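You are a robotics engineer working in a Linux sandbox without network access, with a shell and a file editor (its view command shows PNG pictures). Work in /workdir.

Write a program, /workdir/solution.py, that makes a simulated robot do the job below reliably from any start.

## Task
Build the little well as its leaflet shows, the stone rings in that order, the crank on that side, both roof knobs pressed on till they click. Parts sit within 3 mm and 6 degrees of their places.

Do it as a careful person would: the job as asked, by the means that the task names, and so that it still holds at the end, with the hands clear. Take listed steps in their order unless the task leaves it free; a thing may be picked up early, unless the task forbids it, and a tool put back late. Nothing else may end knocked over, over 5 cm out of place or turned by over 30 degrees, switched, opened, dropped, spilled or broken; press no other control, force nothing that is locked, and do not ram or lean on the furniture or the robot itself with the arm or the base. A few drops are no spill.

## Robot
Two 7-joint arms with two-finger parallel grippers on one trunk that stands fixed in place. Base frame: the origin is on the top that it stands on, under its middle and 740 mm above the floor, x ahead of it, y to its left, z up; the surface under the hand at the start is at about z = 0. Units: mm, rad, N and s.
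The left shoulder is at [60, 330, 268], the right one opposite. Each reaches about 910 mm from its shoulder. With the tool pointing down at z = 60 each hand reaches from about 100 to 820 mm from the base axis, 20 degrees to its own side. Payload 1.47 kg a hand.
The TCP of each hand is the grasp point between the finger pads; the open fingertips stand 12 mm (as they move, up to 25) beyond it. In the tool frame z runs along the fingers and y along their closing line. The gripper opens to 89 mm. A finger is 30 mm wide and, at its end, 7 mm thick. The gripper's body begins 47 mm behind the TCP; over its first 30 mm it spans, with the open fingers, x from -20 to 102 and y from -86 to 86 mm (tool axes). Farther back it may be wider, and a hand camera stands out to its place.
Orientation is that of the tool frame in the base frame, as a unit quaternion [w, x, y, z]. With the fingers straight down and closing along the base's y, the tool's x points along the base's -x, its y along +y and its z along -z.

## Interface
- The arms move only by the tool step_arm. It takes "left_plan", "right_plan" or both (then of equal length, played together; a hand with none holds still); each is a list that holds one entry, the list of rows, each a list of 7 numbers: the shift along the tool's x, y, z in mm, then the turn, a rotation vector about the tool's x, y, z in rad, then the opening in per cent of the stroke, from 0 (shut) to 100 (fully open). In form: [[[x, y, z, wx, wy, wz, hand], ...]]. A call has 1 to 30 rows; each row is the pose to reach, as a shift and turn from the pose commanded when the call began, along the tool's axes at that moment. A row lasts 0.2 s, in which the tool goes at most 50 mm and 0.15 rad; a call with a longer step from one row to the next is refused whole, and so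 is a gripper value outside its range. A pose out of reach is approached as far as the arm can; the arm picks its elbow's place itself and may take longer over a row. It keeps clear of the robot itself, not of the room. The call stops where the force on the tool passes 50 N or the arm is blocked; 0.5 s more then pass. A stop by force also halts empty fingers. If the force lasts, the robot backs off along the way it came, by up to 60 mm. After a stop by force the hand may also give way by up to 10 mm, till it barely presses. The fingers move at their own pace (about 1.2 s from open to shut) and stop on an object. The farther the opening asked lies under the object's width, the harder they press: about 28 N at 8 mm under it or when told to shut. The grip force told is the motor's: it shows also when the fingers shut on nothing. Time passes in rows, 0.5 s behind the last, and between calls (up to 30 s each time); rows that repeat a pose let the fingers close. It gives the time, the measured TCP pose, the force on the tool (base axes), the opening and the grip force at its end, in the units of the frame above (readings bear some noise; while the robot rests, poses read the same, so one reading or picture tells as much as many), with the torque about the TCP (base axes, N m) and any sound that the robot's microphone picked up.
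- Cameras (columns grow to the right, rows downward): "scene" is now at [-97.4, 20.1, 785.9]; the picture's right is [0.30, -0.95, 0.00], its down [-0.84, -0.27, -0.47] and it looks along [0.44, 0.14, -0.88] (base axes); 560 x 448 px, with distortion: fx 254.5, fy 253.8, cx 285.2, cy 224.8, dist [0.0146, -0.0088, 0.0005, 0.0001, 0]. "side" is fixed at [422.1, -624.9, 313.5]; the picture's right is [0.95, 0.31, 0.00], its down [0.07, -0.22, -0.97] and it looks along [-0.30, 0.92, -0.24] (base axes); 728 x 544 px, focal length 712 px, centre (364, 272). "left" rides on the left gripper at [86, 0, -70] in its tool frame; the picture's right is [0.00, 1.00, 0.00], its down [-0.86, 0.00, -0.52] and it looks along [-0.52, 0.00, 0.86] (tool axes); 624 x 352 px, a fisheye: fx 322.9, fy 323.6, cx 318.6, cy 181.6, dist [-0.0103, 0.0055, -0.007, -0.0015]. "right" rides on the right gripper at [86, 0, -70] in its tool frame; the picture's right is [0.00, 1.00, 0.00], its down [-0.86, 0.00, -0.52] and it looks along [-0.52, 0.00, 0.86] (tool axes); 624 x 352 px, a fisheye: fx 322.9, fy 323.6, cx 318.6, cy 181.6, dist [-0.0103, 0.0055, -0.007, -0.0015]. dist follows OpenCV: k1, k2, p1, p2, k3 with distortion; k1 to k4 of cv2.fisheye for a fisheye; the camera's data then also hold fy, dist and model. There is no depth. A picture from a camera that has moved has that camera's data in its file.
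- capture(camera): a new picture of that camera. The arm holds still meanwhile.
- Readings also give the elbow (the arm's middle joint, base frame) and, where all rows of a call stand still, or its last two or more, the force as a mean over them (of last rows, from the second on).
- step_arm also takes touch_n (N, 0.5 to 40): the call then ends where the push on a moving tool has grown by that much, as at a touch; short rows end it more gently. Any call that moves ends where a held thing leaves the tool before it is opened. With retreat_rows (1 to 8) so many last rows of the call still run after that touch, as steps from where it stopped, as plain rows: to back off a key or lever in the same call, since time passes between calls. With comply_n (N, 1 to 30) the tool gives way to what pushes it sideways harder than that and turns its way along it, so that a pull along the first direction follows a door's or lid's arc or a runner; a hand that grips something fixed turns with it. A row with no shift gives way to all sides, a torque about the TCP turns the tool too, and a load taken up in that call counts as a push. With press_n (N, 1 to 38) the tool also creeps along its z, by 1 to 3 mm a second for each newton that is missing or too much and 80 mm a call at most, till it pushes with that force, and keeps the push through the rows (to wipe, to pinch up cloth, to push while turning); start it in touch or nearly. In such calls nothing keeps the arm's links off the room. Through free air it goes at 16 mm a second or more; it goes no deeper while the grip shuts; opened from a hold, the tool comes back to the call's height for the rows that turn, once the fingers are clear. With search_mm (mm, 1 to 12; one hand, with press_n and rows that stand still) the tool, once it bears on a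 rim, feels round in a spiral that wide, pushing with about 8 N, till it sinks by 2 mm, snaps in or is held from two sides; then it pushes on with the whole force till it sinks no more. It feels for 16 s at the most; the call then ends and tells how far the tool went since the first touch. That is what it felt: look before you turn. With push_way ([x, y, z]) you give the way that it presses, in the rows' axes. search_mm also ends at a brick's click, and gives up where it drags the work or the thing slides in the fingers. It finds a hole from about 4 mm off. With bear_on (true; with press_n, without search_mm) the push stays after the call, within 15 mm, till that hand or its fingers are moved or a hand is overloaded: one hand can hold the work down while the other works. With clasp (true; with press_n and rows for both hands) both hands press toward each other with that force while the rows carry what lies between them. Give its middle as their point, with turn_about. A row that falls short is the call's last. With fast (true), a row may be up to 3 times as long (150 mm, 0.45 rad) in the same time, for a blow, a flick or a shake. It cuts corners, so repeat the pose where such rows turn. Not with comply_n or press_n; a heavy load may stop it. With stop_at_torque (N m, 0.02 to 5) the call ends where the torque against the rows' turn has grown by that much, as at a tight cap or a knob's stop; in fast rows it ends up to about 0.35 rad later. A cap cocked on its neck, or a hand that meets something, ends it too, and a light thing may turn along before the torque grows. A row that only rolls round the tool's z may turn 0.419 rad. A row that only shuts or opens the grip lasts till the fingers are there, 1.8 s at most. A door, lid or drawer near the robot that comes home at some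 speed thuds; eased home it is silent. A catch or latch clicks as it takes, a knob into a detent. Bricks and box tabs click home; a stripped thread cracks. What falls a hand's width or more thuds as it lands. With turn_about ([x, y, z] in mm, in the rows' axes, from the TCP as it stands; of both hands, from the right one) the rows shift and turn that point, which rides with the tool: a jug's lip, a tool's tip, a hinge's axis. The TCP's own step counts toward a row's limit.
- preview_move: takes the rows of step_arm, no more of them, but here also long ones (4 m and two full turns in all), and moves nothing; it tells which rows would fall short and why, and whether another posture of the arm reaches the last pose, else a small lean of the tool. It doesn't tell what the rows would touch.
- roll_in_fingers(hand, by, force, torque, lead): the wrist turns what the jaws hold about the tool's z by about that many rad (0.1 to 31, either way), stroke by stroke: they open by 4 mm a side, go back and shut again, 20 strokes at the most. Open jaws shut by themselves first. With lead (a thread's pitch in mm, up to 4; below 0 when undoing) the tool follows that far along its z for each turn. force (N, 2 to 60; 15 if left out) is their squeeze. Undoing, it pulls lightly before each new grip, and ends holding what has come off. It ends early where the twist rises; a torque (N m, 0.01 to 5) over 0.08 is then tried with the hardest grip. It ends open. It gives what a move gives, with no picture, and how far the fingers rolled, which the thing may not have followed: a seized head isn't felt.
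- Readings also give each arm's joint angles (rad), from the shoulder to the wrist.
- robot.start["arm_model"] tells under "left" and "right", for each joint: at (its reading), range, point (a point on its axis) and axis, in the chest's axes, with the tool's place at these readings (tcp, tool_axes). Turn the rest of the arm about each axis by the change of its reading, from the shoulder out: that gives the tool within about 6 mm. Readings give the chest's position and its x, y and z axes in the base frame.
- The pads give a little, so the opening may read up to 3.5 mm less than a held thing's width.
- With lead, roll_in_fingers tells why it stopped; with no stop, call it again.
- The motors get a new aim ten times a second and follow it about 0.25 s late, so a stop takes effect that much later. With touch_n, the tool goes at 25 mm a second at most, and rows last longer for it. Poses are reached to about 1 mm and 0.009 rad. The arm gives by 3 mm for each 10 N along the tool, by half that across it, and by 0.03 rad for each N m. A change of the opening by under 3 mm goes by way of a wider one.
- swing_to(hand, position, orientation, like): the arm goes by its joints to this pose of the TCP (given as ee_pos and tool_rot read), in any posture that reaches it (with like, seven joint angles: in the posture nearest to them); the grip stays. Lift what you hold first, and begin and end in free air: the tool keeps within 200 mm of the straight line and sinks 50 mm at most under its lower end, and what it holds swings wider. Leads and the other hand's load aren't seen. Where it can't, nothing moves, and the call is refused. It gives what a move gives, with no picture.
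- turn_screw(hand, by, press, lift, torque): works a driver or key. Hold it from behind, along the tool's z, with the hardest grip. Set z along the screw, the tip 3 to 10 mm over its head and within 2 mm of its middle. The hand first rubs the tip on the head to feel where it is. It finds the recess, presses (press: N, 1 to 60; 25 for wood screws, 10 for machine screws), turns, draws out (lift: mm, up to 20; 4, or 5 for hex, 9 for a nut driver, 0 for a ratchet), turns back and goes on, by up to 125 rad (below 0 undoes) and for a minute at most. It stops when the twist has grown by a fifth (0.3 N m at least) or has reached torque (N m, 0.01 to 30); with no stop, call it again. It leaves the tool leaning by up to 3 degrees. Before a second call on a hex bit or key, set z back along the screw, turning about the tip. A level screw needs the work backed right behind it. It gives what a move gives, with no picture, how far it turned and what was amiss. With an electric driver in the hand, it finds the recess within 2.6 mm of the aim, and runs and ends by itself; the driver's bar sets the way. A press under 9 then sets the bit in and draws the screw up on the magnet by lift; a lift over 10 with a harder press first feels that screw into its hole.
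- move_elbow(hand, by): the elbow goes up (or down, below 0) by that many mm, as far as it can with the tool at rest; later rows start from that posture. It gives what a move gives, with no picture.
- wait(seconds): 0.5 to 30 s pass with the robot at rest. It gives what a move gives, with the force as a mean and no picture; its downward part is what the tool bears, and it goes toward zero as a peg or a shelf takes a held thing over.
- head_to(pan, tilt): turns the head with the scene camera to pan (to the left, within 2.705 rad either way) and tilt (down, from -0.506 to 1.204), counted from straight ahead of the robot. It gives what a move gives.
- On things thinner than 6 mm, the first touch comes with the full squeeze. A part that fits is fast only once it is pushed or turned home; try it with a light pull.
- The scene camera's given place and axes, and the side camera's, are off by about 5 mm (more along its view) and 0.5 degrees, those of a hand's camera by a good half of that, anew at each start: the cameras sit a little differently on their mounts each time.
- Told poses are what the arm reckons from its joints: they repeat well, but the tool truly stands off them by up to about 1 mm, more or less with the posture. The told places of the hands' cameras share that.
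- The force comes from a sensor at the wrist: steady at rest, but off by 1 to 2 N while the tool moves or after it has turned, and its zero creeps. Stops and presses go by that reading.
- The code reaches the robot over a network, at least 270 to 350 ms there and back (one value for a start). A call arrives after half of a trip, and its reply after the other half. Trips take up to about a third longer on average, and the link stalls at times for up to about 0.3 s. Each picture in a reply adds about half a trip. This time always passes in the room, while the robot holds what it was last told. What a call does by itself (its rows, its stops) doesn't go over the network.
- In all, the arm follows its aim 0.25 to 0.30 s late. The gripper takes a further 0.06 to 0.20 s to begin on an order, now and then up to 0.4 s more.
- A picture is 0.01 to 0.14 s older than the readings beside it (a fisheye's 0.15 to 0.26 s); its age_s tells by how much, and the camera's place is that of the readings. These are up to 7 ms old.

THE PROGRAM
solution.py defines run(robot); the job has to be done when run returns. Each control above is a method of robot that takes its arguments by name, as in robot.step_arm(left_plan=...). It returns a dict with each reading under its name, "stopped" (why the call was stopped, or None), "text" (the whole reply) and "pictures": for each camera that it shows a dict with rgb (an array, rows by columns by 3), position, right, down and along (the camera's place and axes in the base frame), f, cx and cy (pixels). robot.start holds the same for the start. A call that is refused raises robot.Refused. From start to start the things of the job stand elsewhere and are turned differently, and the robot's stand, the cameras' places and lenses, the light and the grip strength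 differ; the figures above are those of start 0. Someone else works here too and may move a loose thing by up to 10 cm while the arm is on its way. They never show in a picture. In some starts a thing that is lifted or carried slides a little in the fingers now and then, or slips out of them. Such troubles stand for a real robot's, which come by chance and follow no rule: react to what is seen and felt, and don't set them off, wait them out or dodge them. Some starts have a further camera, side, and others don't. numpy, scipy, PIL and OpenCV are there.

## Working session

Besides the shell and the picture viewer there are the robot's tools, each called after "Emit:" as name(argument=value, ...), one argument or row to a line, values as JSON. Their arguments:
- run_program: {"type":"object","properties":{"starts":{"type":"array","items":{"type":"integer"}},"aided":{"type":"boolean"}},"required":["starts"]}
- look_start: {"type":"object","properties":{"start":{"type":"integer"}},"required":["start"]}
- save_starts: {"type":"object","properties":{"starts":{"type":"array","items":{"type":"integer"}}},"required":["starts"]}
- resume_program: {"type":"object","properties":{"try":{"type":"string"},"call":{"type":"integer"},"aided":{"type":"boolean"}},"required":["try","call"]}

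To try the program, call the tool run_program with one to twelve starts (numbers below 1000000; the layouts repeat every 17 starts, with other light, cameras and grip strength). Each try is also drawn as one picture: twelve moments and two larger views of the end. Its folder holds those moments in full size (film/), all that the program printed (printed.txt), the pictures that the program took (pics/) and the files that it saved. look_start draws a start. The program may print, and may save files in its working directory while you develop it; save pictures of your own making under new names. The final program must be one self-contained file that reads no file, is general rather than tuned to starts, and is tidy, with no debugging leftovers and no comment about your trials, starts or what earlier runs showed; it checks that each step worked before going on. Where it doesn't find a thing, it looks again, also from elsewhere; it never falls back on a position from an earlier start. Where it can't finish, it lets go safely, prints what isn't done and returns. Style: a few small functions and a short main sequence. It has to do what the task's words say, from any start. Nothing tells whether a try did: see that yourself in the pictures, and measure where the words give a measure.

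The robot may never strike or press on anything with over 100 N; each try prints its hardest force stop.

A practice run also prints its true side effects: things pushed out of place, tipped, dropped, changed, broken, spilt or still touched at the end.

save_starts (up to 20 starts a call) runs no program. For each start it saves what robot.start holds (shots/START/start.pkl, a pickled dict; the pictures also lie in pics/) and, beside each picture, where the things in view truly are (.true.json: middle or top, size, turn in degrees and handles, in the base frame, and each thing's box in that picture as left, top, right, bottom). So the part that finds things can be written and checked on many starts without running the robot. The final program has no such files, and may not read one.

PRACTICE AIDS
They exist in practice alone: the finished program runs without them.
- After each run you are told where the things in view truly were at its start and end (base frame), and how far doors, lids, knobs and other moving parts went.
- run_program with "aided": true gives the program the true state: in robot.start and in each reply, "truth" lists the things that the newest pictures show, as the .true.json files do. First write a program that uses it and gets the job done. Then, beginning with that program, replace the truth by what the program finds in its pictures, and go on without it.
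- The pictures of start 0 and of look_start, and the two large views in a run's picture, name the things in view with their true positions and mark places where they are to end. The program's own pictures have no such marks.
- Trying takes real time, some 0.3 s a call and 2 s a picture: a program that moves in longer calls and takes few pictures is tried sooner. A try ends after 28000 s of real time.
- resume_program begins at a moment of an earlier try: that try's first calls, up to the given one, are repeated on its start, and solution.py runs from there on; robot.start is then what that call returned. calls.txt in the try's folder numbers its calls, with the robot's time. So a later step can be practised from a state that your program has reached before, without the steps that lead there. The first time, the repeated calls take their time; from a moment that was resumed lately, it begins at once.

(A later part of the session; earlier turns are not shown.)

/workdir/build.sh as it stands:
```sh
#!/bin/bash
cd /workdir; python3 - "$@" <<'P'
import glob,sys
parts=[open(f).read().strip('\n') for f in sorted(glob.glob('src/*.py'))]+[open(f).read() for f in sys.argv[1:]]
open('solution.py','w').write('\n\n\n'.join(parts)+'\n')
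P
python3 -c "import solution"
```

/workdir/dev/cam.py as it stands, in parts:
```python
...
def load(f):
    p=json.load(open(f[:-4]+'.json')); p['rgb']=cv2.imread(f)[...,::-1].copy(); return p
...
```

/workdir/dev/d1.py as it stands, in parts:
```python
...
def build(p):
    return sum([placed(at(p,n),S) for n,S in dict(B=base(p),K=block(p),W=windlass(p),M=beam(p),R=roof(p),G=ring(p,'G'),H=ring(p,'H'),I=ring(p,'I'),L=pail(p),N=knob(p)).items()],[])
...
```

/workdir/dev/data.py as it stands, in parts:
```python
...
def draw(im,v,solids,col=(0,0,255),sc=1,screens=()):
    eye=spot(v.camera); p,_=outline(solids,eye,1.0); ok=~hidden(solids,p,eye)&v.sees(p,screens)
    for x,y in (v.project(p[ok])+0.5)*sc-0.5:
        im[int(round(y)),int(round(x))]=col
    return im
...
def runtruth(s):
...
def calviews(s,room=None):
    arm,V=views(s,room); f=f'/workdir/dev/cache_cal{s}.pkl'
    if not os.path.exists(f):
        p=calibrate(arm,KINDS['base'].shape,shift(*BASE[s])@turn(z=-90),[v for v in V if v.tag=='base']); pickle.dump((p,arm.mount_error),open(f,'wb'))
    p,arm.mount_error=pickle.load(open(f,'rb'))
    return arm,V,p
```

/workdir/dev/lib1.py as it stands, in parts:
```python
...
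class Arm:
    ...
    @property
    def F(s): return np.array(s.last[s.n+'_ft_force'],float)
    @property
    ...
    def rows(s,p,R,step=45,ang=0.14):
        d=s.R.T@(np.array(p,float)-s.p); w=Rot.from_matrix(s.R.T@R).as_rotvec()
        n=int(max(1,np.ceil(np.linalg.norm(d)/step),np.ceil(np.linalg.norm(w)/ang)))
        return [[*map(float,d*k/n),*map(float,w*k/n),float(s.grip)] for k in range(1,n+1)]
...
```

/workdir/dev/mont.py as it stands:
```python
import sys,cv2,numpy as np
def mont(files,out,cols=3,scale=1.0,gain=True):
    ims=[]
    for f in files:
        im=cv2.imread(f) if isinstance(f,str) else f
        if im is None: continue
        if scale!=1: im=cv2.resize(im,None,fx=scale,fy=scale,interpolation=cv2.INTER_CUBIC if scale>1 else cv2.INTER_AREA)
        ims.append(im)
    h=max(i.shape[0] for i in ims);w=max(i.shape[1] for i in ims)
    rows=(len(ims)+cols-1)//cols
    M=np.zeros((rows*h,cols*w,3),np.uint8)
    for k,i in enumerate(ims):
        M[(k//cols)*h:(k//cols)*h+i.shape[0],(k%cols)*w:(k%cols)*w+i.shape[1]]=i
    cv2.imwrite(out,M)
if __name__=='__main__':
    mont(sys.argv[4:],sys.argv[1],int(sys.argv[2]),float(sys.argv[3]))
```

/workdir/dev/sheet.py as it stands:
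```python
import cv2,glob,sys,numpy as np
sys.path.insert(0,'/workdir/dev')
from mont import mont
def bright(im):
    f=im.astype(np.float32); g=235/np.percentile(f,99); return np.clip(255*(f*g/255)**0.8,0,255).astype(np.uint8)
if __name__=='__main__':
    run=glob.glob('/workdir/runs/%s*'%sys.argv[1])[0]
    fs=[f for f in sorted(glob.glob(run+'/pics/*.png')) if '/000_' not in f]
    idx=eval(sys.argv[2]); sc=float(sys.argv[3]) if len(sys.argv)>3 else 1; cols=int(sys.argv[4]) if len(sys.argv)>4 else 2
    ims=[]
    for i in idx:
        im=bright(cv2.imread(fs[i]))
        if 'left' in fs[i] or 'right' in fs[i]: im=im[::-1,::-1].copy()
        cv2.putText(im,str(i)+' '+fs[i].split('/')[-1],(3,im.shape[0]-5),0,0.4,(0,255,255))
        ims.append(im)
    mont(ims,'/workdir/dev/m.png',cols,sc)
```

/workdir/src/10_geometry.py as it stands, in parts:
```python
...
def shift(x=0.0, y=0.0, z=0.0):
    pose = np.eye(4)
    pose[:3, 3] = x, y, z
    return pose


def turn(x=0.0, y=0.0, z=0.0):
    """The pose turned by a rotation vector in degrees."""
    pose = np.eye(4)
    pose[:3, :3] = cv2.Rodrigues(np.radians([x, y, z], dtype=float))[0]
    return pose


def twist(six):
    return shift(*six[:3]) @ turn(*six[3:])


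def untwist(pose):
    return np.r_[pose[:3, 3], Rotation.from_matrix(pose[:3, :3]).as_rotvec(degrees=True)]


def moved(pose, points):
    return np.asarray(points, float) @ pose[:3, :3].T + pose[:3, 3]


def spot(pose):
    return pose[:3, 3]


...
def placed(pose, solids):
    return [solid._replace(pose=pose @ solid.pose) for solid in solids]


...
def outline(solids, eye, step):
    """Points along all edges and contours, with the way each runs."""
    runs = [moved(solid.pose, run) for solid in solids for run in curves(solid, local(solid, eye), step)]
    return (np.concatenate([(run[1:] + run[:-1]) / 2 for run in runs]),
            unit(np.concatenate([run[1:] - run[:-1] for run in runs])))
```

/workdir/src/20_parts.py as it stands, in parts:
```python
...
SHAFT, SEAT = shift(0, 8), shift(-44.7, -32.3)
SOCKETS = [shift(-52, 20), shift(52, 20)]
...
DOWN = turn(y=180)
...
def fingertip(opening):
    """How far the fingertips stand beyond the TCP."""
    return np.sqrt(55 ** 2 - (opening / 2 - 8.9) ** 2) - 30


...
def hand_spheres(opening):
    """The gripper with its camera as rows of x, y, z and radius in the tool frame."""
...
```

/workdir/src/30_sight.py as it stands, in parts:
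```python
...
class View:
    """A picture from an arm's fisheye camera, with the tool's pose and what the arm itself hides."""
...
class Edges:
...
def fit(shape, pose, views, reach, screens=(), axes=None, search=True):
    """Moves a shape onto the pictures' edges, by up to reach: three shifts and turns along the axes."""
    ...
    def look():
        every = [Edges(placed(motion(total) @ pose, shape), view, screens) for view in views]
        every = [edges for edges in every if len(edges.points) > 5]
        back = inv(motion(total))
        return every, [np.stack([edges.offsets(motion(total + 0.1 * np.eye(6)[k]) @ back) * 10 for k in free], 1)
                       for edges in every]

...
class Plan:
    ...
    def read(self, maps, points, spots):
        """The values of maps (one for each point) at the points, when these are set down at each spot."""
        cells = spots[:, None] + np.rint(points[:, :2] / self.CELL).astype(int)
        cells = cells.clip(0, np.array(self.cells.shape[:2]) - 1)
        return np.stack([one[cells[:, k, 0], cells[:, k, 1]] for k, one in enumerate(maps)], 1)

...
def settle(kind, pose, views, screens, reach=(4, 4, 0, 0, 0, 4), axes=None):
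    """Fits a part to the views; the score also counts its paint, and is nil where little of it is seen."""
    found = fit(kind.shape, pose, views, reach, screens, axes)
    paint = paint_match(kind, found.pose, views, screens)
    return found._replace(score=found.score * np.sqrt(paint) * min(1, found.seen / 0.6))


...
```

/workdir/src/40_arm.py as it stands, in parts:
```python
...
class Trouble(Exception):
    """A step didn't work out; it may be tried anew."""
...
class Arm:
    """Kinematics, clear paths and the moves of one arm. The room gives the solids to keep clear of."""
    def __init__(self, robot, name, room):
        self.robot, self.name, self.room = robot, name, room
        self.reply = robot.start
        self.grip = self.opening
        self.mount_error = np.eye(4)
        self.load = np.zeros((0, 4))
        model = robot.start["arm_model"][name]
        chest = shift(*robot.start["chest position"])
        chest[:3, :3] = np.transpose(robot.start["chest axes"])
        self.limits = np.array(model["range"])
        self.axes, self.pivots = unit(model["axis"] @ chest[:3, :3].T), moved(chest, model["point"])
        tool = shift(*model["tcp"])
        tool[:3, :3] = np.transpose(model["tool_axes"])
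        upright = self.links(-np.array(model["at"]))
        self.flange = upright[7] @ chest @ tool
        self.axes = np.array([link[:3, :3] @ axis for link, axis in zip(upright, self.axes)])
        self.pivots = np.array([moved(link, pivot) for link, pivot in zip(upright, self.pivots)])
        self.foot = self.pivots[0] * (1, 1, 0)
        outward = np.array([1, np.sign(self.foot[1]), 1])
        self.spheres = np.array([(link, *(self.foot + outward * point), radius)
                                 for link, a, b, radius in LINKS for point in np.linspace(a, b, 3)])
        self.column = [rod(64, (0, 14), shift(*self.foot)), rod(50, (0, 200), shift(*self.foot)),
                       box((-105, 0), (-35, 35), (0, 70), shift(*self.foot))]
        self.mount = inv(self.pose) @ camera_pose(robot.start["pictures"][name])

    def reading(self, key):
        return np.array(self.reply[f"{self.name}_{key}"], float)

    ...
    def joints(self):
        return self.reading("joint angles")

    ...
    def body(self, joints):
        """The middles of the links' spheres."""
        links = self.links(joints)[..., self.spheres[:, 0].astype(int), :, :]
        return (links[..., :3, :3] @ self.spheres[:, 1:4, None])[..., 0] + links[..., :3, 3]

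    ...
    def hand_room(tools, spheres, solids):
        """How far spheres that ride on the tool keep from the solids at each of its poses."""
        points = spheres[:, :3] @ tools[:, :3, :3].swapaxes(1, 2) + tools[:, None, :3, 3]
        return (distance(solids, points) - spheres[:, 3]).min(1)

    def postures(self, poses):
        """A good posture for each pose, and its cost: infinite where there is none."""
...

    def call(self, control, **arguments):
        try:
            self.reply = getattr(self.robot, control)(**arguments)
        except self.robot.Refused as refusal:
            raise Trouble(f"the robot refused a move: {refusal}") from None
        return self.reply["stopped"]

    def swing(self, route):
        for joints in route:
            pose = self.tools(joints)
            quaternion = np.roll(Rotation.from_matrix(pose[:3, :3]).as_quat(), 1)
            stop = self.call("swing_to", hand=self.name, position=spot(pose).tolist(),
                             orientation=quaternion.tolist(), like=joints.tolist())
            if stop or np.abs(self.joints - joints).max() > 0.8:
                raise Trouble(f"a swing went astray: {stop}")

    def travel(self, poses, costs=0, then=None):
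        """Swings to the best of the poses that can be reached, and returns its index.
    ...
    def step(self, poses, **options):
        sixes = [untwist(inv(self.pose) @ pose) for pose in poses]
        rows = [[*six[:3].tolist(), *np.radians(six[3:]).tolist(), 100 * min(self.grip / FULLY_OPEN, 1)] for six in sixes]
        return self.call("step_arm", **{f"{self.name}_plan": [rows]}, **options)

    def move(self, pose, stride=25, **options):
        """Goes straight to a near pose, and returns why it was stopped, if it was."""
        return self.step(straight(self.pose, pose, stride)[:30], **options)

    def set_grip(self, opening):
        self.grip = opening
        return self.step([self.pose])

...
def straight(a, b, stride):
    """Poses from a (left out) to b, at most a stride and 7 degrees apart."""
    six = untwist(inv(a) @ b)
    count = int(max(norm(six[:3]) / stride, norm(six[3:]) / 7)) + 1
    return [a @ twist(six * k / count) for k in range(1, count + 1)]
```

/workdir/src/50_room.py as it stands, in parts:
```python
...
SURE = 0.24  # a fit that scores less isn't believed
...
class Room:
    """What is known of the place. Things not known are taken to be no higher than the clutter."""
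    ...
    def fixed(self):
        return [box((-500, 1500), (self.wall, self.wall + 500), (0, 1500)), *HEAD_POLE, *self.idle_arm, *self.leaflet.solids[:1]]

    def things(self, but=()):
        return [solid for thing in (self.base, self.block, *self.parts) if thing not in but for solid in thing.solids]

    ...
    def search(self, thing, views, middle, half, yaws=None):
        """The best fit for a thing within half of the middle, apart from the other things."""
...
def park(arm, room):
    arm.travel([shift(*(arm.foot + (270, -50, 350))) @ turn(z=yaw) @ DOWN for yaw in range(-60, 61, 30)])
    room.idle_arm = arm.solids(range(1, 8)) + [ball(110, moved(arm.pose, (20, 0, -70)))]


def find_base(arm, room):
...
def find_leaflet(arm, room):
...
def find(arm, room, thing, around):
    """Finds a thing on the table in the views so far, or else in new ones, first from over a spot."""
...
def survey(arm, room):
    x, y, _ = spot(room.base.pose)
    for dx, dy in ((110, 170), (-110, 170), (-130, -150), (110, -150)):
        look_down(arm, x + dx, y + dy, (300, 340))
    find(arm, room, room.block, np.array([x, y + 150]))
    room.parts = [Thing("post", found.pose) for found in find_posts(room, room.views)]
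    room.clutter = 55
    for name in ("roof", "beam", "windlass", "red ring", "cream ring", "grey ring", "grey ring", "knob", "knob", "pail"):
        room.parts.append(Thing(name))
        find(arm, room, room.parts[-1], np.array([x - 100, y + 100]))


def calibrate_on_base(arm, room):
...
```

```bash
cd /workdir && cat > src/60_job.py <<'E'
# ---------------------------------------------------------------- picking and placing

LEANS = np.array([0, 8, -8, 16, -16, 24, -24, 32, -32])
GAP = 7  # between each open finger and the part

# Where a part belongs on the base, and how far above that it first meets what guides it.
Place = namedtuple("Place", "pose depth")


def grasp(kind, lean):
    """The tool's pose in the frame of a part that it holds with this lean about the closing line."""
    width, height, floor = kind.pinch
    aside = np.clip(lean / 2, -9, 9)
    over = (height - floor - (15 - abs(aside)) * np.sin(np.radians(abs(lean)))) / np.cos(np.radians(lean))
    return shift(z=height) @ turn(y=lean) @ DOWN @ shift(aside, 0, over - fingertip(width))


def spins(period):
    return np.array([turn(z=yaw) for yaw in range(0, 360, period or 15)])


def awkwardness(arm, room, part, tools):
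    """The cost of having the hand round the part at these poses: infinite if it can't get there untouched."""
    width = part.kind.pinch.width
    spheres = np.vstack([hand_spheres(width), hand_spheres(width + 2 * GAP)])
    solids = room.things([part]) + room.fixed() + arm.column
    clear = np.min([arm.hand_room(shift(z=rise) @ tools, spheres, solids) for rise in (0, 15, 35)], 0)
    low = arm.hand_room(tools, spheres[spheres[:, 3] > 10], room.solids()[-1:]) < 0
    return np.where(clear > 1, 40 / np.maximum(clear, 1) + 8 * low + arm.postures(tools)[1] / 2, np.inf)


def raised(arm, room, tools):
    """The poses lifted until the hand and its load are well over the things."""
    spheres, solids = np.vstack([hand_spheres(arm.grip), arm.load]), room.things() + room.solids()[-1:]
    rises = np.arange(150, 0, -6)
    clear = np.cumprod([arm.hand_room(shift(z=rise) @ tools, spheres, solids) > 12 for rise in rises], 0)
    return np.array([shift(z=rises[max(count - 1, 0)]) @ tool for count, tool in zip(clear.sum(0), tools)])


def go_over(arm, room, tools, costs):
    """Goes over the best of the poses from which the tool can come straight down; gives its index."""
    best = np.argsort(costs)[:min(12, np.isfinite(costs).sum())]
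    if not len(best):
        raise Trouble("the hand doesn't fit there")
    return best[arm.travel(raised(arm, room, tools[best]), costs[best], tools[best])]


def hold_options(arm, room, part, goal):
    """All ways to hold the part, and what each costs in picking it up and in putting it at the goal."""
    kind = part.kind
    holds = spins(kind.period and 180) @ np.array([grasp(kind, lean) for lean in LEANS])[:, None]
    pick, put = (awkwardness(arm, room, part, pose @ holds.reshape(-1, 4, 4)).reshape(holds.shape[:2])
                 for pose in (part.pose, goal))
    if kind.period < 360:
        put = put.min(1, keepdims=True)
    return holds.reshape(-1, 4, 4), (pick + put + abs(LEANS)[:, None] / 2).ravel()


def look_again(arm, room, part):
    """Finds the part anew under the hand; tells whether it still lay where it was taken to be."""
    view, before = arm.look(), part.pose
    found = settle(part.kind, before, [view], room.things([part]))
    if part.name != "post":
        other = room.search(part, [view], spot(before), (170, 170))
        found = other if other.score > 1.1 * found.score else found
    log('look', part.name, found.score, untwist(inv(before) @ found.pose))
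    if found.score > SURE:
        part.pose = found.pose
    else:
        room.views, part.pose = [view], None
        find(arm, room, part, spot(before))
    ends = part.kind.probes[[0, -1]] * bool(part.kind.period)
    return found.score > SURE and np.abs(moved(part.pose, ends) - moved(before, ends)).max() < 8


def descend(arm, pose, slow, force):
    """Comes straight down to the pose until a touch, slowly between the heights over it in slow."""
    start, heights = spot(arm.pose)[2] - spot(pose)[2], []
    while start > 0 and len(heights) < 30:
        start -= 1.5 if any(low < start < high + 5 for low, high in slow) else 5
        heights.append(max(start, 0))
    return arm.step([shift(z=height) @ pose for height in heights], touch_n=force)


def pick(arm, room, part, goal):
    """Picks the part up, and gives its pose in the tool's frame."""
    width = part.kind.pinch.width
    arm.set_grip(width + 2 * GAP)
    for _ in range(4):
        holds, costs = hold_options(arm, room, part, goal)
        hold = holds[go_over(arm, room, part.pose @ holds, costs)]
        if look_again(arm, room, part):
            break
    else:
        raise Trouble(f"the {part.name} didn't stay put")
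    tool = min(part.pose @ spins(part.kind.period) @ hold, key=lambda pose: norm(untwist(inv(arm.pose) @ pose)[3:]))
    if not part.kind.period:
        part.pose = tool @ inv(hold)
    over = shift(z=spot(arm.pose)[2] - spot(tool)[2]) @ tool
    arm.move(over)
    stop = arm.move(tool, 5, touch_n=5)
    log('down', stop, untwist(inv(tool) @ arm.pose), arm.reading('ft_force'))
    if not stop:
        arm.set_grip(0)
    log('shut', arm.opening, untwist(inv(tool) @ arm.pose), arm.reading('ft_force'))
    if stop or abs(arm.opening - width + 1) > 3.5:
        arm.set_grip(width + 2 * GAP)
        arm.move(over)
        raise Trouble(f"missed the {part.name}")
    DEV('gripped', arm, part)
    held = inv(tool) @ tool @ inv(hold)
    points = outline(placed(held, part.kind.shape), spot(arm.mount), 9)[0]
    arm.load = np.column_stack([points, np.full(len(points), 2)])[::len(points) // 60 + 1]
    arm.grip_width, part.pose = arm.opening, None
    stop = arm.move(raised(arm, room, arm.pose[None])[0], 15)
    log('lifted', stop, arm.opening, arm.reading('ft_force'))
    return held


def measure(arm, room, part, held):
    """From one picture: the held part's pose in the tool's frame; the base's pose is set right too."""
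    view = arm.look()
    pinch = view.tool @ shift(*moved(held, (0, 0, part.kind.pinch.height)))
    loose = settle(part.kind, view.tool @ held, [view], room.things(), (5, 1, 8, 1, 10, 1), pinch)
    firm = settle(part.kind, view.tool @ held, [view], room.things(), (2, 1, 0, 0, 0, 0), pinch)
    base = fit(room.base.kind.shape, room.base.pose, [view], (3, 3, 1, 0, 0, 1),
               room.things([room.base]) + placed(firm.pose, part.kind.shape))
    six = lambda found: untwist(inv(pinch) @ found.pose @ inv(view.tool @ held) @ pinch)
    log('measure loose', loose.score, six(loose), 'firm', firm.score, six(firm)[:2], 'base', base.score, base.seen, untwist(inv(room.base.pose) @ base.pose)[[0, 1, 2, 5]])
    DEV('measure', arm, part, view, held, room.base.pose)
    if base.score > 0.35:
        room.base.pose = base.pose
    return inv(view.tool) @ (loose if loose.score > 1.15 * firm.score else firm).pose


def put(arm, room, part, held, place):
    goals = place.pose @ spins(part.kind.period)
    tools = room.base.pose @ goals @ inv(held)
    goal = goals[go_over(arm, room, tools, awkwardness(arm, room, part, tools))]
    held = measure(arm, room, part, held)
    for _ in range(3):
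        arm.move(shift(z=place.depth + 4) @ room.base.pose @ goal @ inv(held), 12)
        held = measure(arm, room, part, held)
        tool = room.base.pose @ goal @ inv(held)
        arm.move(shift(z=place.depth + 4) @ tool)
        log('entry', untwist(inv(shift(z=place.depth + 4) @ tool) @ arm.pose))
        stop = descend(arm, shift(z=-1.5) @ tool, [(place.depth - 2, place.depth + 4), (0, 2)], 5)
        short = spot(arm.pose)[2] - spot(tool)[2]
        log('descend', stop, 'short', short, untwist(inv(tool) @ arm.pose), arm.reading('ft_force'), arm.reply['text'][-200:] if 'click' in arm.reply['text'] else '')
        if short < 1.5:
            break
    else:
        raise Trouble(f"the {part.name} didn't go in")
    arm.set_grip(part.kind.pinch.width + 2 * GAP)
    arm.load, part.pose = arm.load[:0], room.base.pose @ goal
    arm.move(raised(arm, room, arm.pose[None])[0], 15)
    view = arm.look()
    found = settle(part.kind, part.pose, [view], room.things([part]), (3, 3, 3, 0, 0, 3))
    log('check', found.score, found.seen, untwist(inv(part.pose) @ found.pose))
    DEV('check', arm, part, view, part.pose)


def steps():
    rings = ["grey ring", "cream ring", "grey ring", "red ring"]
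    return [*((name, Place(SHAFT @ shift(z=12 + 12 * k), 48 - 12 * k)) for k, name in enumerate(rings)),
            ("pail", Place(SEAT @ shift(z=12), 7.4)),
            *(("post", Place(socket @ shift(z=12), 20)) for socket in SOCKETS[::-1]),
            ("windlass", Place(shift(0, 8, 83.6), 32)),
            ("beam", Place(shift(0, 20, 124), 45)),
            ("roof", Place(shift(0, 20, 112), 35)),
            *(("knob", Place(socket @ shift(z=155), 14)) for socket in SOCKETS)]


def run(robot):
    room = Room()
    arm = Arm(robot, "left", room)
    hand = hand_spheres(arm.opening)
    room.wall = 13 + max((arm.body(arm.joints)[:, 1] + arm.spheres[:, 4]).max(), (moved(arm.pose, hand[:, :3])[:, 1] + hand[:, 3]).max())
    park(Arm(robot, "right", room), room)
    find_base(arm, room)
    find_leaflet(arm, room)
    log('wall', room.wall, 'base', untwist(room.base.pose), 'leaflet', untwist(room.leaflet.pose))
    survey(arm, room)
    calibrate_on_base(arm, room)
    log('wall', room.wall, 'base', untwist(room.base.pose), len(room.views))
    loose = list(room.parts)
    for name, place in steps():
        part = next(part for part in loose if part.name == name)
        loose.remove(part)
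        DEV('step', arm, room, part)
        held = pick(arm, room, part, room.base.pose @ place.pose)
        put(arm, room, part, held, place)
E
cat > dev/log.py <<'E'
import pickle, time
np.set_printoptions(precision=2, suppress=True, linewidth=250)
LOG = open('log.txt', 'w') if __name__ != 'solution' else None
RECORD = []
def log(*a):
    print(*[('%.2f' % x if isinstance(x, float) else x) for x in a], file=LOG, flush=True)
_init = View.__init__
def _keep(self, picture, arm):
    _init(self, picture, arm); self.raw = (picture, {k: x for k, x in arm.reply.items() if k not in ('pictures', 'truth')}, arm.mount_error)
View.__init__ = _keep
def DEV(tag, arm, *a):
    if tag == 'step':
        log('== STEP', a[1].name, 'clock', arm.reply['clock'], 'cpu', time.process_time()); return
    if tag == 'gripped':
        a = (a[0], arm.look(), a[0].pose)
    RECORD.append((tag, a[0].name, a[1].raw, a[2:]))
    pickle.dump(RECORD, open('record.pkl', 'wb'))
_call = Arm.call
def _logged(self, control, **arguments):
    stop = _call(self, control, **arguments)
    for line in self.reply['text'].split('\n'):
        if any(w in line for w in ('leant', 'click', 'thud', 'sound', 'heard')): log('  TEXT', line[:200])
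    if stop: log('  STOP', control, stop)
    return stop
Arm.call = _logged
E
sed -i 's/^    room.clutter = 55$/    room.clutter = 55/' src/50_room.py; ./build.sh dev/log.py
```

```text
(no output)
```

Emit:
run_program(
  starts=[9],
)

```text
start 9: the program crashed; ended at 139 s after 51 calls; force stops 0; side effects: wish ring0 is still touched; picture: runs/010_start9/film.png
truly, at the start (base frame, mm): grey stone ring middle [386.0, -2.0, 6.0], turned 102.0 degrees; cream stone ring middle [121.0, 8.0, 6.0], turned -17.0 degrees; grey stone ring middle [298.0, 19.0, 6.0], turned -71.0 degrees; red stone ring middle [216.0, -83.0, 6.0], turned 117.0 degrees; well post middle [200.0, 313.0, 84.0], turned -178.0 degrees; well post middle [260.0, 315.0, 84.0], turned -178.0 degrees; windlass middle [396.0, 144.0, 6.0], turned -90.0 degrees; tie beam middle [325.0, 239.0, 5.0], turned 89.0 degrees; well roof middle [375.0, 387.0, 18.0], turned -164.0 degrees; toy pail middle [413.0, 267.0, 17.0], turned 82.0 degrees; roof knob middle [138.0, 66.0, 9.0], turned 52.0 degrees; roof knob middle [154.0, -142.0, 9.0], turned -77.0 degrees; well leaflet middle [575.0, 156.0, 133.0], turned -91.0 degrees; post block middle [231.0, 308.0, 12.0], turned 92.0 degrees; burner cap middle [406.0, -235.0, 7.0], turned 90.0 degrees; well base middle [236.0, 150.0, 30.0], turned -90.0 degrees
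truly, at the end (base frame, mm): grey stone ring middle [244.0, 150.0, 20.0], turned 132.0 degrees; cream stone ring middle [121.0, 8.0, 6.0], turned -17.0 degrees; grey stone ring middle [298.0, 19.0, 6.0], turned -71.0 degrees; red stone ring middle [216.0, -83.0, 6.0], turned 117.0 degrees; well post middle [200.0, 313.0, 84.0], turned -178.0 degrees; well post middle [260.0, 315.0, 84.0], turned -178.0 degrees; windlass middle [396.0, 144.0, 6.0], turned -90.0 degrees; tie beam middle [325.0, 239.0, 5.0], turned 89.0 degrees; well roof middle [375.0, 387.0, 18.0], turned -164.0 degrees; toy pail middle [413.0, 267.0, 17.0], turned 82.0 degrees; roof knob middle [138.0, 66.0, 9.0], turned 52.0 degrees; roof knob middle [154.0, -142.0, 9.0], turned -77.0 degrees; well base middle [236.0, 150.0, 30.0], turned -90.0 degrees; post block middle [231.0, 308.0, 12.0], turned 92.0 degrees; well leaflet middle [575.0, 156.0, 133.0], turned -91.0 degrees; gas ring middle [296.0, -490.0, 42.0], turned -90.0 degrees
Traceback (most recent call last):
  File "solution.py", line 1072, in run
    put(arm, room, part, held, place)
    ~~~^^^^^^^^^^^^^^^^^^^^^^^^^^^^^^
  File "solution.py", line 1033, in put
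    raise Trouble(f"the {part.name} didn't go in")
<run_path>.Trouble: the grey ring didn't go in
```

```bash
cd /workdir && cat runs/010_start9/log.txt; cat runs/010_start9/calls.txt | tr '\n' ';'; wc -l solution.py; ls runs/010_start9/pics | wc -l; python3 dev/sheet.py 010_start9 "range(-6,0)" 1 3
```

```text
wall 493 base [239.71 153.58   0.     0.     0.   -89.81] leaflet [481.34 159.26   0.    -0.    -0.   -90.85]
wall 491 base [235.33 150.95  -0.     0.07   0.24 -90.  ] 9
== STEP grey ring clock 95.50 cpu 44.65
look grey ring 0.48 [-3.29 -2.75  0.    0.    0.   -0.05]
down None [ 0.69 -0.01  0.14  0.16  0.28  0.28] [-0.2 -0.1  0.3]
shut 54.10 [ 0.47 -0.02 -0.16  0.13  0.39 -0.19] [0.  0.  0.3]
lifted None 54.10 [-0.1  0.1 -0.7]
measure loose 0.40 [-0.77 -0.78  0.22 -0.1  -1.42 -0.  ] firm 0.38 [-0.56 -0.78] base 0.56 0.62 [-0.61  0.27  0.45  0.19]
measure loose 0.42 [-0.67 -0.68  0.99 -0.07 -1.82 -0.  ] firm 0.40 [ 0.04 -0.71] base 0.55 0.58 [ 0.16 -0.18 -0.05  0.04]
entry [-0.19 -0.3  -0.18  0.32 -0.08 -0.03]
  STOP step_arm stopped in row 17 (left hand): the force on the tool changed by as much as was asked; the commanded pose now lies on the row's line, as far along as the tool got
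descend stopped in row 17 (left hand): the force on the tool changed by as much as was asked; the commanded pose now lies on the row's line, as far along as the tool got short 1.58 [ 0.28  0.12 -1.58 -0.36  0.18 -0.03] [-0.4 -0.1  0.7] 
measure loose 0.42 [-0.27  0.06  0.72  0.03 -1.58  0.  ] firm 0.40 [0.26 0.05] base 0.55 0.58 [ 0.02  0.01 -0.09 -0.02]
entry [ 0.06  0.31 -0.16  0.06 -0.1  -0.05]
  STOP step_arm stopped in row 16 (left hand): the force on the tool changed by as much as was asked; the commanded pose now lies on the row's line, as far along as the tool got
descend stopped in row 16 (left hand): the force on the tool changed by as much as was asked; the commanded pose now lies on the row's line, as far along as the tool got short 1.96 [ 0.21 -0.24 -1.96  0.06 -0.1  -0.05] [-0.7  0.4  1.4] 
measure loose 0.40 [-0.12  0.39  0.21 -0.01  0.24 -0.  ] firm 0.41 [-0.04  0.35] base 0.54 0.58 [ 0.06 -0.01 -0.13  0.03]
entry [-0.12  0.53  0.3   0.03  0.41  0.49]
  STOP step_arm stopped in row 17 (left hand): the force on the tool changed by as much as was asked; the commanded pose now lies on the row's line, as far along as the tool got
descend stopped in row 17 (left hand): the force on the tool changed by as much as was asked; the commanded pose now lies on the row's line, as far along as the tool got short 1.69 [-0.13 -0.51 -1.69 -0.13 -0.21 -0.02] [0.2 0.3 0.8] 
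1 2.0 s swing_to;2 4.9 s swing_to;3 7.6 s swing_to;4 7.9 s capture;5 10.6 s swing_to;6 10.9 s capture;7 18.6 s swing_to;8 18.9 s capture;9 21.8 s swing_to;10 24.2 s swing_to;11 24.5 s capture;12 26.9 s swing_to;13 27.2 s capture;14 30.1 s swing_to;15 30.5 s capture;16 60.4 s swing_to;17 60.7 s capture;18 69.6 s swing_to;19 70.9 s swing_to;20 71.2 s capture;21 77.0 s swing_to;22 81.3 s swing_to;23 81.6 s capture;24 88.9 s swing_to;25 89.2 s capture;26 92.2 s swing_to;27 92.5 s capture;28 95.5 s swing_to;29 95.8 s capture;30 98.4 s step_arm;31 102.6 s swing_to;32 102.9 s capture;33 105.3 s step_arm;34 108.9 s step_arm;35 111.0 s step_arm;36 111.3 s capture;37 113.4 s step_arm;38 115.5 s swing_to;39 115.8 s capture;40 117.5 s step_arm;41 117.9 s capture;42 119.4 s step_arm;43 123.5 s step_arm;44 125.5 s step_arm;45 125.8 s capture;46 127.2 s step_arm;47 131.3 s step_arm;48 133.2 s step_arm;49 133.6 s capture;50 135.0 s step_arm;51 139.2 s step_arm;1100 solution.py
44
```

View /workdir/dev/m.png

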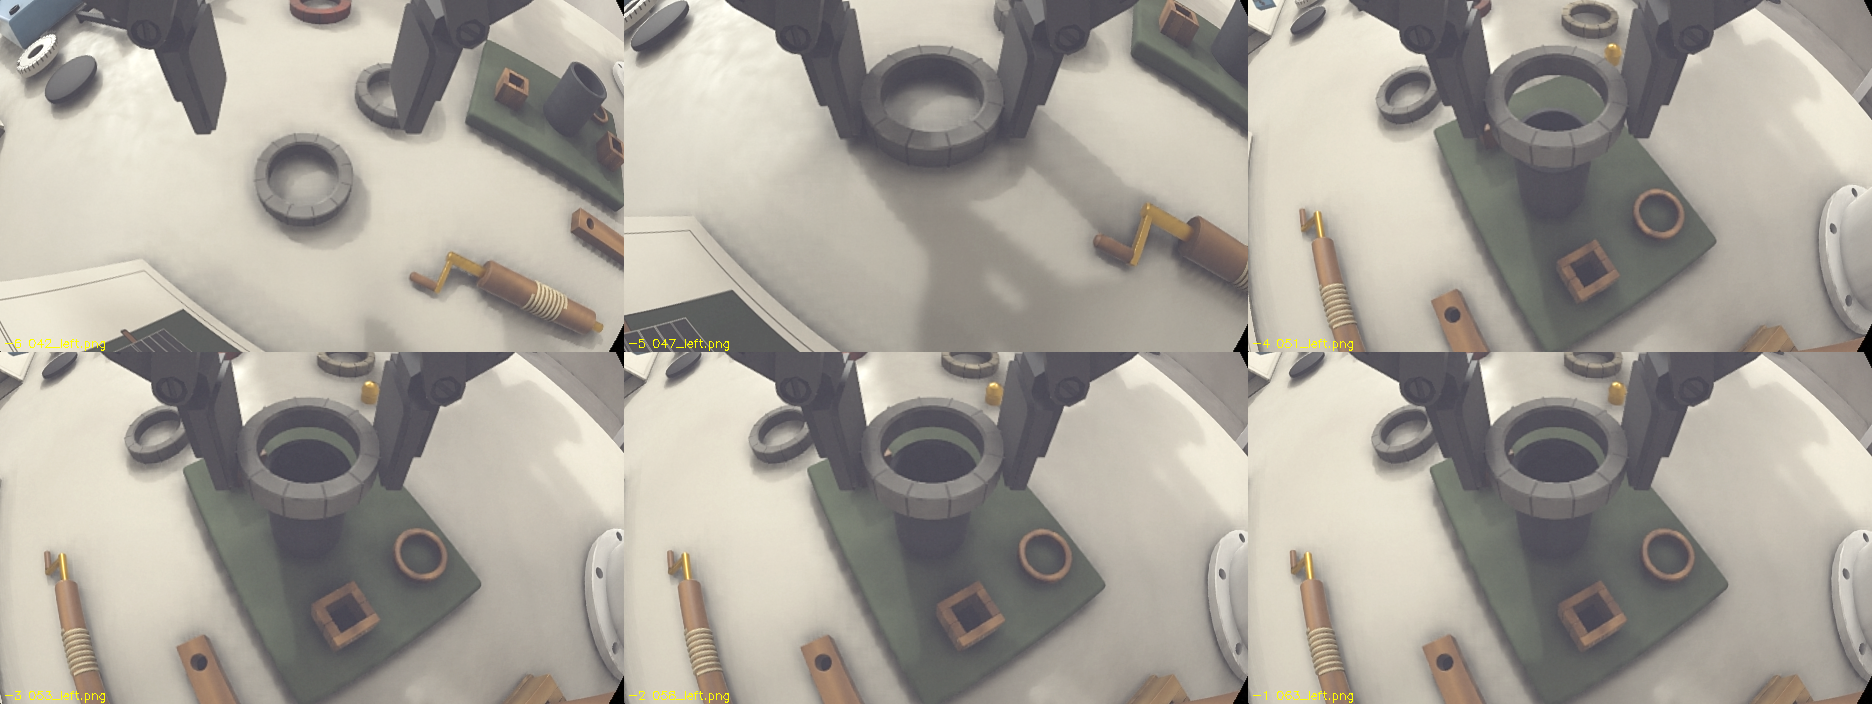

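```bash
cd /workdir && cat > dev/t_noise.py <<'E'
def run(robot):
    np.set_printoptions(precision=2,suppress=True,linewidth=200)
    room=Room(); arm=Arm(robot,'left',room); room.wall=490; room.clutter=170
    park(Arm(robot,'right',room),room)
    P=shift(256,98,200)@turn(z=90)@DOWN
    arm.travel([P]); cmd=P.copy(); print('swing',untwist(inv(cmd)@arm.pose))
    def go(tag,rows,**o):
        nonlocal cmd
        arm.call('step_arm',left_plan=[[[*r[:3],*np.radians(r[3:]),100] for r in rows]],**o); cmd=cmd@twist(rows[-1])
        print(tag,untwist(inv(cmd)@arm.pose),arm.joints.round(3).tolist() if tag=='j' else '')
    for k in range(3): go('hold',[[0]*6])
    arm.call('wait',seconds=2); print('wait',untwist(inv(cmd)@arm.pose))
    for k in range(5): go('x+.2',[[0.2,0,0,0,0,0]])
    for k in range(4): go('x-.2',[[-0.2,0,0,0,0,0]])
    for k in range(4): go('z+3',[[0,0,3,0,0,0]])
    for k in range(3): go('z-3 slow',[[0,0,-1,0,0,0],[0,0,-2,0,0,0],[0,0,-3,0,0,0],[0,0,-3,0,0,0],[0,0,-3,0,0,0]])
    for k in range(3): go('z+3 touch',[[0,0,1.5,0,0,0],[0,0,3,0,0,0]],touch_n=5)
    for k in range(3): go('ry+.2',[[0,0,0,0,0.2,0]])
    for k in range(3): go('y+20',[[0,20,0,0,0,0]])
    for k in range(3): go('y-20',[[0,-20,0,0,0,0]])
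E
./build.sh dev/t_noise.py
```

```text
(no output)
```

Emit:
run_program(
  starts=[9],
  aided=true,
)

```text
start 9: the program ran to its end; ended at 45 s after 34 calls; force stops 0; side effects: none; picture: runs/011_start9/film.png
truly, at the start (base frame, mm): grey stone ring middle [386.0, -2.0, 6.0], turned 102.0 degrees; cream stone ring middle [121.0, 8.0, 6.0], turned -17.0 degrees; grey stone ring middle [298.0, 19.0, 6.0], turned -71.0 degrees; red stone ring middle [216.0, -83.0, 6.0], turned 117.0 degrees; well post middle [200.0, 313.0, 84.0], turned -178.0 degrees; well post middle [260.0, 315.0, 84.0], turned -178.0 degrees; windlass middle [396.0, 144.0, 6.0], turned -90.0 degrees; tie beam middle [325.0, 239.0, 5.0], turned 89.0 degrees; well roof middle [375.0, 387.0, 18.0], turned -164.0 degrees; toy pail middle [413.0, 267.0, 17.0], turned 82.0 degrees; roof knob middle [138.0, 66.0, 9.0], turned 52.0 degrees; roof knob middle [154.0, -142.0, 9.0], turned -77.0 degrees; well leaflet middle [575.0, 156.0, 133.0], turned -91.0 degrees; post block middle [231.0, 308.0, 12.0], turned 92.0 degrees; burner cap middle [406.0, -235.0, 7.0], turned 90.0 degrees; well base middle [236.0, 150.0, 30.0], turned -90.0 degrees
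truly, at the end (base frame, mm): grey stone ring middle [386.0, -2.0, 6.0], turned 102.0 degrees; cream stone ring middle [121.0, 8.0, 6.0], turned -17.0 degrees; grey stone ring middle [298.0, 19.0, 6.0], turned -71.0 degrees; red stone ring middle [216.0, -83.0, 6.0], turned 117.0 degrees; well post middle [200.0, 313.0, 84.0], turned -178.0 degrees; well post middle [260.0, 315.0, 84.0], turned -178.0 degrees; windlass middle [396.0, 144.0, 6.0], turned -90.0 degrees; tie beam middle [325.0, 239.0, 5.0], turned 89.0 degrees; well roof middle [375.0, 387.0, 18.0], turned -164.0 degrees; toy pail middle [413.0, 267.0, 17.0], turned 82.0 degrees; roof knob middle [138.0, 66.0, 9.0], turned 52.0 degrees; roof knob middle [154.0, -142.0, 9.0], turned -77.0 degrees; well base middle [236.0, 150.0, 30.0], turned -90.0 degrees; post block middle [231.0, 308.0, 12.0], turned 92.0 degrees; well leaflet middle [575.0, 156.0, 133.0], turned -91.0 degrees; gas ring middle [296.0, -490.0, 42.0], turned -90.0 degrees
swing [ 0.7   0.1   0.3   0.08 -0.24 -0.16]
hold [ 0.6   0.1   0.2   0.08 -0.08 -0.32] 
hold [ 0.6   0.1   0.2   0.08 -0.08 -0.32] 
hold [ 0.6   0.1   0.2   0.08 -0.08 -0.32] 
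wait [ 0.6   0.1   0.2   0.08 -0.08 -0.32]
x+.2 [ 0.4   0.1   0.2   0.08 -0.08 -0.32] 
x+.2 [ 0.2   0.1   0.2   0.08 -0.08 -0.32] 
x+.2 [-0.    0.1   0.2   0.08 -0.08 -0.32] 
x+.2 [-0.2   0.1   0.2   0.08 -0.08 -0.32] 
x+.2 [-0.4   0.1   0.2   0.08 -0.08 -0.32] 
x-.2 [-0.2   0.1   0.2   0.08 -0.08 -0.32] 
x-.2 [-0.    0.1   0.2   0.08 -0.08 -0.32] 
x-.2 [ 0.2   0.    0.2   0.08 -0.08 -0.32] 
x-.2 [ 0.4   0.    0.2   0.08 -0.08 -0.32] 
z+3 [ 0.3  -0.3  -0.4   0.08 -0.08 -0.32] 
z+3 [ 0.1  -0.1   0.1   0.08 -0.24 -0.32] 
z+3 [-0.3   0.1   0.3   0.08 -0.24 -0.32] 
z+3 [ 0.   -0.3   0.3   0.08 -0.08 -0.32] 
z-3 slow [-0.4   0.    0.2   0.08 -0.08 -0.32] 
z-3 slow [ 0.    0.    0.5   0.08 -0.08 -0.32] 
z-3 slow [-0.2  -0.3   0.1   0.08 -0.08 -0.32] 
z+3 touch [ 0.1  -0.3  -0.1   0.08 -0.24 -0.32] 
z+3 touch [ 0.    0.    0.4   0.08 -0.24 -0.32] 
z+3 touch [-0.2   0.    0.6   0.08 -0.08 -0.32] 
ry+.2 [-0.1   0.1   0.6  -0.08 -0.12  0.16] 
ry+.2 [-0.2  -0.1   0.4  -0.08 -0.32  0.16] 
ry+.2 [-0.21  0.1   0.5   0.32 -0.11  0.16] 
y+20 [-0.3   0.    0.4   0.    0.21 -0.  ] 
y+20 [-0.1   0.6   0.3  -0.    0.21  0.16] 
y+20 [ 0.2  -0.3   0.3  -0.    0.21  0.16] 
y-20 [-0.7  -0.2  -0.01 -0.16  0.21 -0.  ] 
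y-20 [ 0.39 -0.1   0.5  -0.16  0.21 -0.  ] 
y-20 [-0.6  -0.4  -0.31 -0.16  0.21 -0.  ]
```

```bash
cd /workdir
python3 - <<'P'
s=open('src/40_arm.py').read()
s=s.replace('''        self.grip = self.opening
''','''        self.grip, self.aim = self.opening, self.pose
''')
s=s.replace('''    def call(self, control, **arguments):
''','''    def call(self, control, aim, **arguments):
        """Runs a control that leads to the aim, and returns why it was stopped, if it was."""
''').replace('''        return self.reply["stopped"]
''','''        miss = untwist(inv(aim) @ self.pose)
        self.aim = aim if norm(miss[:3]) < 1.5 and norm(miss[3:]) < 1 and not self.reply["stopped"] else self.pose
        return self.reply["stopped"]
''').replace('self.call("swing_to", hand','self.call("swing_to", pose, hand').replace('untwist(inv(self.pose) @ pose) for pose in poses','untwist(inv(self.aim) @ pose) for pose in poses')
s=s.replace('self.call("step_arm", **','self.call("step_arm", poses[-1], **').replace('straight(self.pose, pose, stride)[:30]','straight(self.aim, pose, stride)[:30]').replace('self.step([self.pose])','self.step([self.aim])')
open('src/40_arm.py','w').write(s)
s=open('src/60_job.py').read()
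s=s.replace('''shift(z=-1.5) @ tool''','''shift(z=-0.5) @ tool''').replace('''        if short < 1.5:
            break''','''        if short < 3:
            if stop:
                arm.move(tool)
            break''').replace('arm.move(raised(arm, room, arm.pose[None])[0], 15)','arm.move(raised(arm, room, arm.aim[None])[0], 15)')
s=s.replace("log('descend', stop,","log('descend',").replace("log('down', stop,","log('down',")
open('src/60_job.py','w').write(s)
s=open('dev/log.py').read()
s=s.replace("def _logged(self, control, **arguments):","def _logged(self, control, aim, **arguments):").replace("_call(self, control, **","_call(self, control, aim, **").replace("control, stop)","control, stop[:90])")
open('dev/log.py','w').write(s)
P
./build.sh dev/log.py; wc -l src/*
```

```text
   14 src/00_head.py
  135 src/10_geometry.py
   94 src/20_parts.py
  239 src/30_sight.py
  254 src/40_arm.py
  135 src/50_room.py
  194 src/60_job.py
 1065 total
```

Emit:
run_program(
  starts=[9],
)

```text
start 9: the program crashed; ended at 246 s after 127 calls; force stops 0; side effects: wish pail is still touched; picture: runs/012_start9/film.png
truly, at the start (base frame, mm): grey stone ring middle [386.0, -2.0, 6.0], turned 102.0 degrees; cream stone ring middle [121.0, 8.0, 6.0], turned -17.0 degrees; grey stone ring middle [298.0, 19.0, 6.0], turned -71.0 degrees; red stone ring middle [216.0, -83.0, 6.0], turned 117.0 degrees; well post middle [200.0, 313.0, 84.0], turned -178.0 degrees; well post middle [260.0, 315.0, 84.0], turned -178.0 degrees; windlass middle [396.0, 144.0, 6.0], turned -90.0 degrees; tie beam middle [325.0, 239.0, 5.0], turned 89.0 degrees; well roof middle [375.0, 387.0, 18.0], turned -164.0 degrees; toy pail middle [413.0, 267.0, 17.0], turned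 82.0 degrees; roof knob middle [138.0, 66.0, 9.0], turned 52.0 degrees; roof knob middle [154.0, -142.0, 9.0], turned -77.0 degrees; well leaflet middle [575.0, 156.0, 133.0], turned -91.0 degrees; post block middle [231.0, 308.0, 12.0], turned 92.0 degrees; burner cap middle [406.0, -235.0, 7.0], turned 90.0 degrees; well base middle [236.0, 150.0, 30.0], turned -90.0 degrees
truly, at the end (base frame, mm): grey stone ring middle [244.0, 151.0, 20.0], turned 132.0 degrees; cream stone ring middle [244.0, 150.0, 32.0], turned -121.0 degrees; grey stone ring middle [245.0, 149.0, 44.0], turned -44.0 degrees; red stone ring middle [244.0, 149.0, 56.0], turned 162.0 degrees; well post middle [200.0, 313.0, 84.0], turned -178.0 degrees; well post middle [260.0, 315.0, 84.0], turned -178.0 degrees; windlass middle [396.0, 144.0, 6.0], turned -90.0 degrees; tie beam middle [325.0, 239.0, 5.0], turned 89.0 degrees; well roof middle [375.0, 387.0, 18.0], turned -164.0 degrees; toy pail middle [205.0, 193.0, 36.0], turned 136.0 degrees; roof knob middle [138.0, 66.0, 9.0], turned 52.0 degrees; roof knob middle [154.0, -142.0, 9.0], turned -77.0 degrees; well base middle [236.0, 150.0, 30.0], turned -90.0 degrees; post block middle [231.0, 308.0, 12.0], turned 92.0 degrees; gas ring middle [296.0, -490.0, 42.0], turned -90.0 degrees; burner crown middle [406.0, -325.0, 11.0], turned -20.0 degrees
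Traceback (most recent call last):
  File "solution.py", line 1077, in run
    put(arm, room, part, held, place)
    ~~~^^^^^^^^^^^^^^^^^^^^^^^^^^^^^^
  File "solution.py", line 1038, in put
    raise Trouble(f"the {part.name} didn't go in")
<run_path>.Trouble: the pail didn't go in
```

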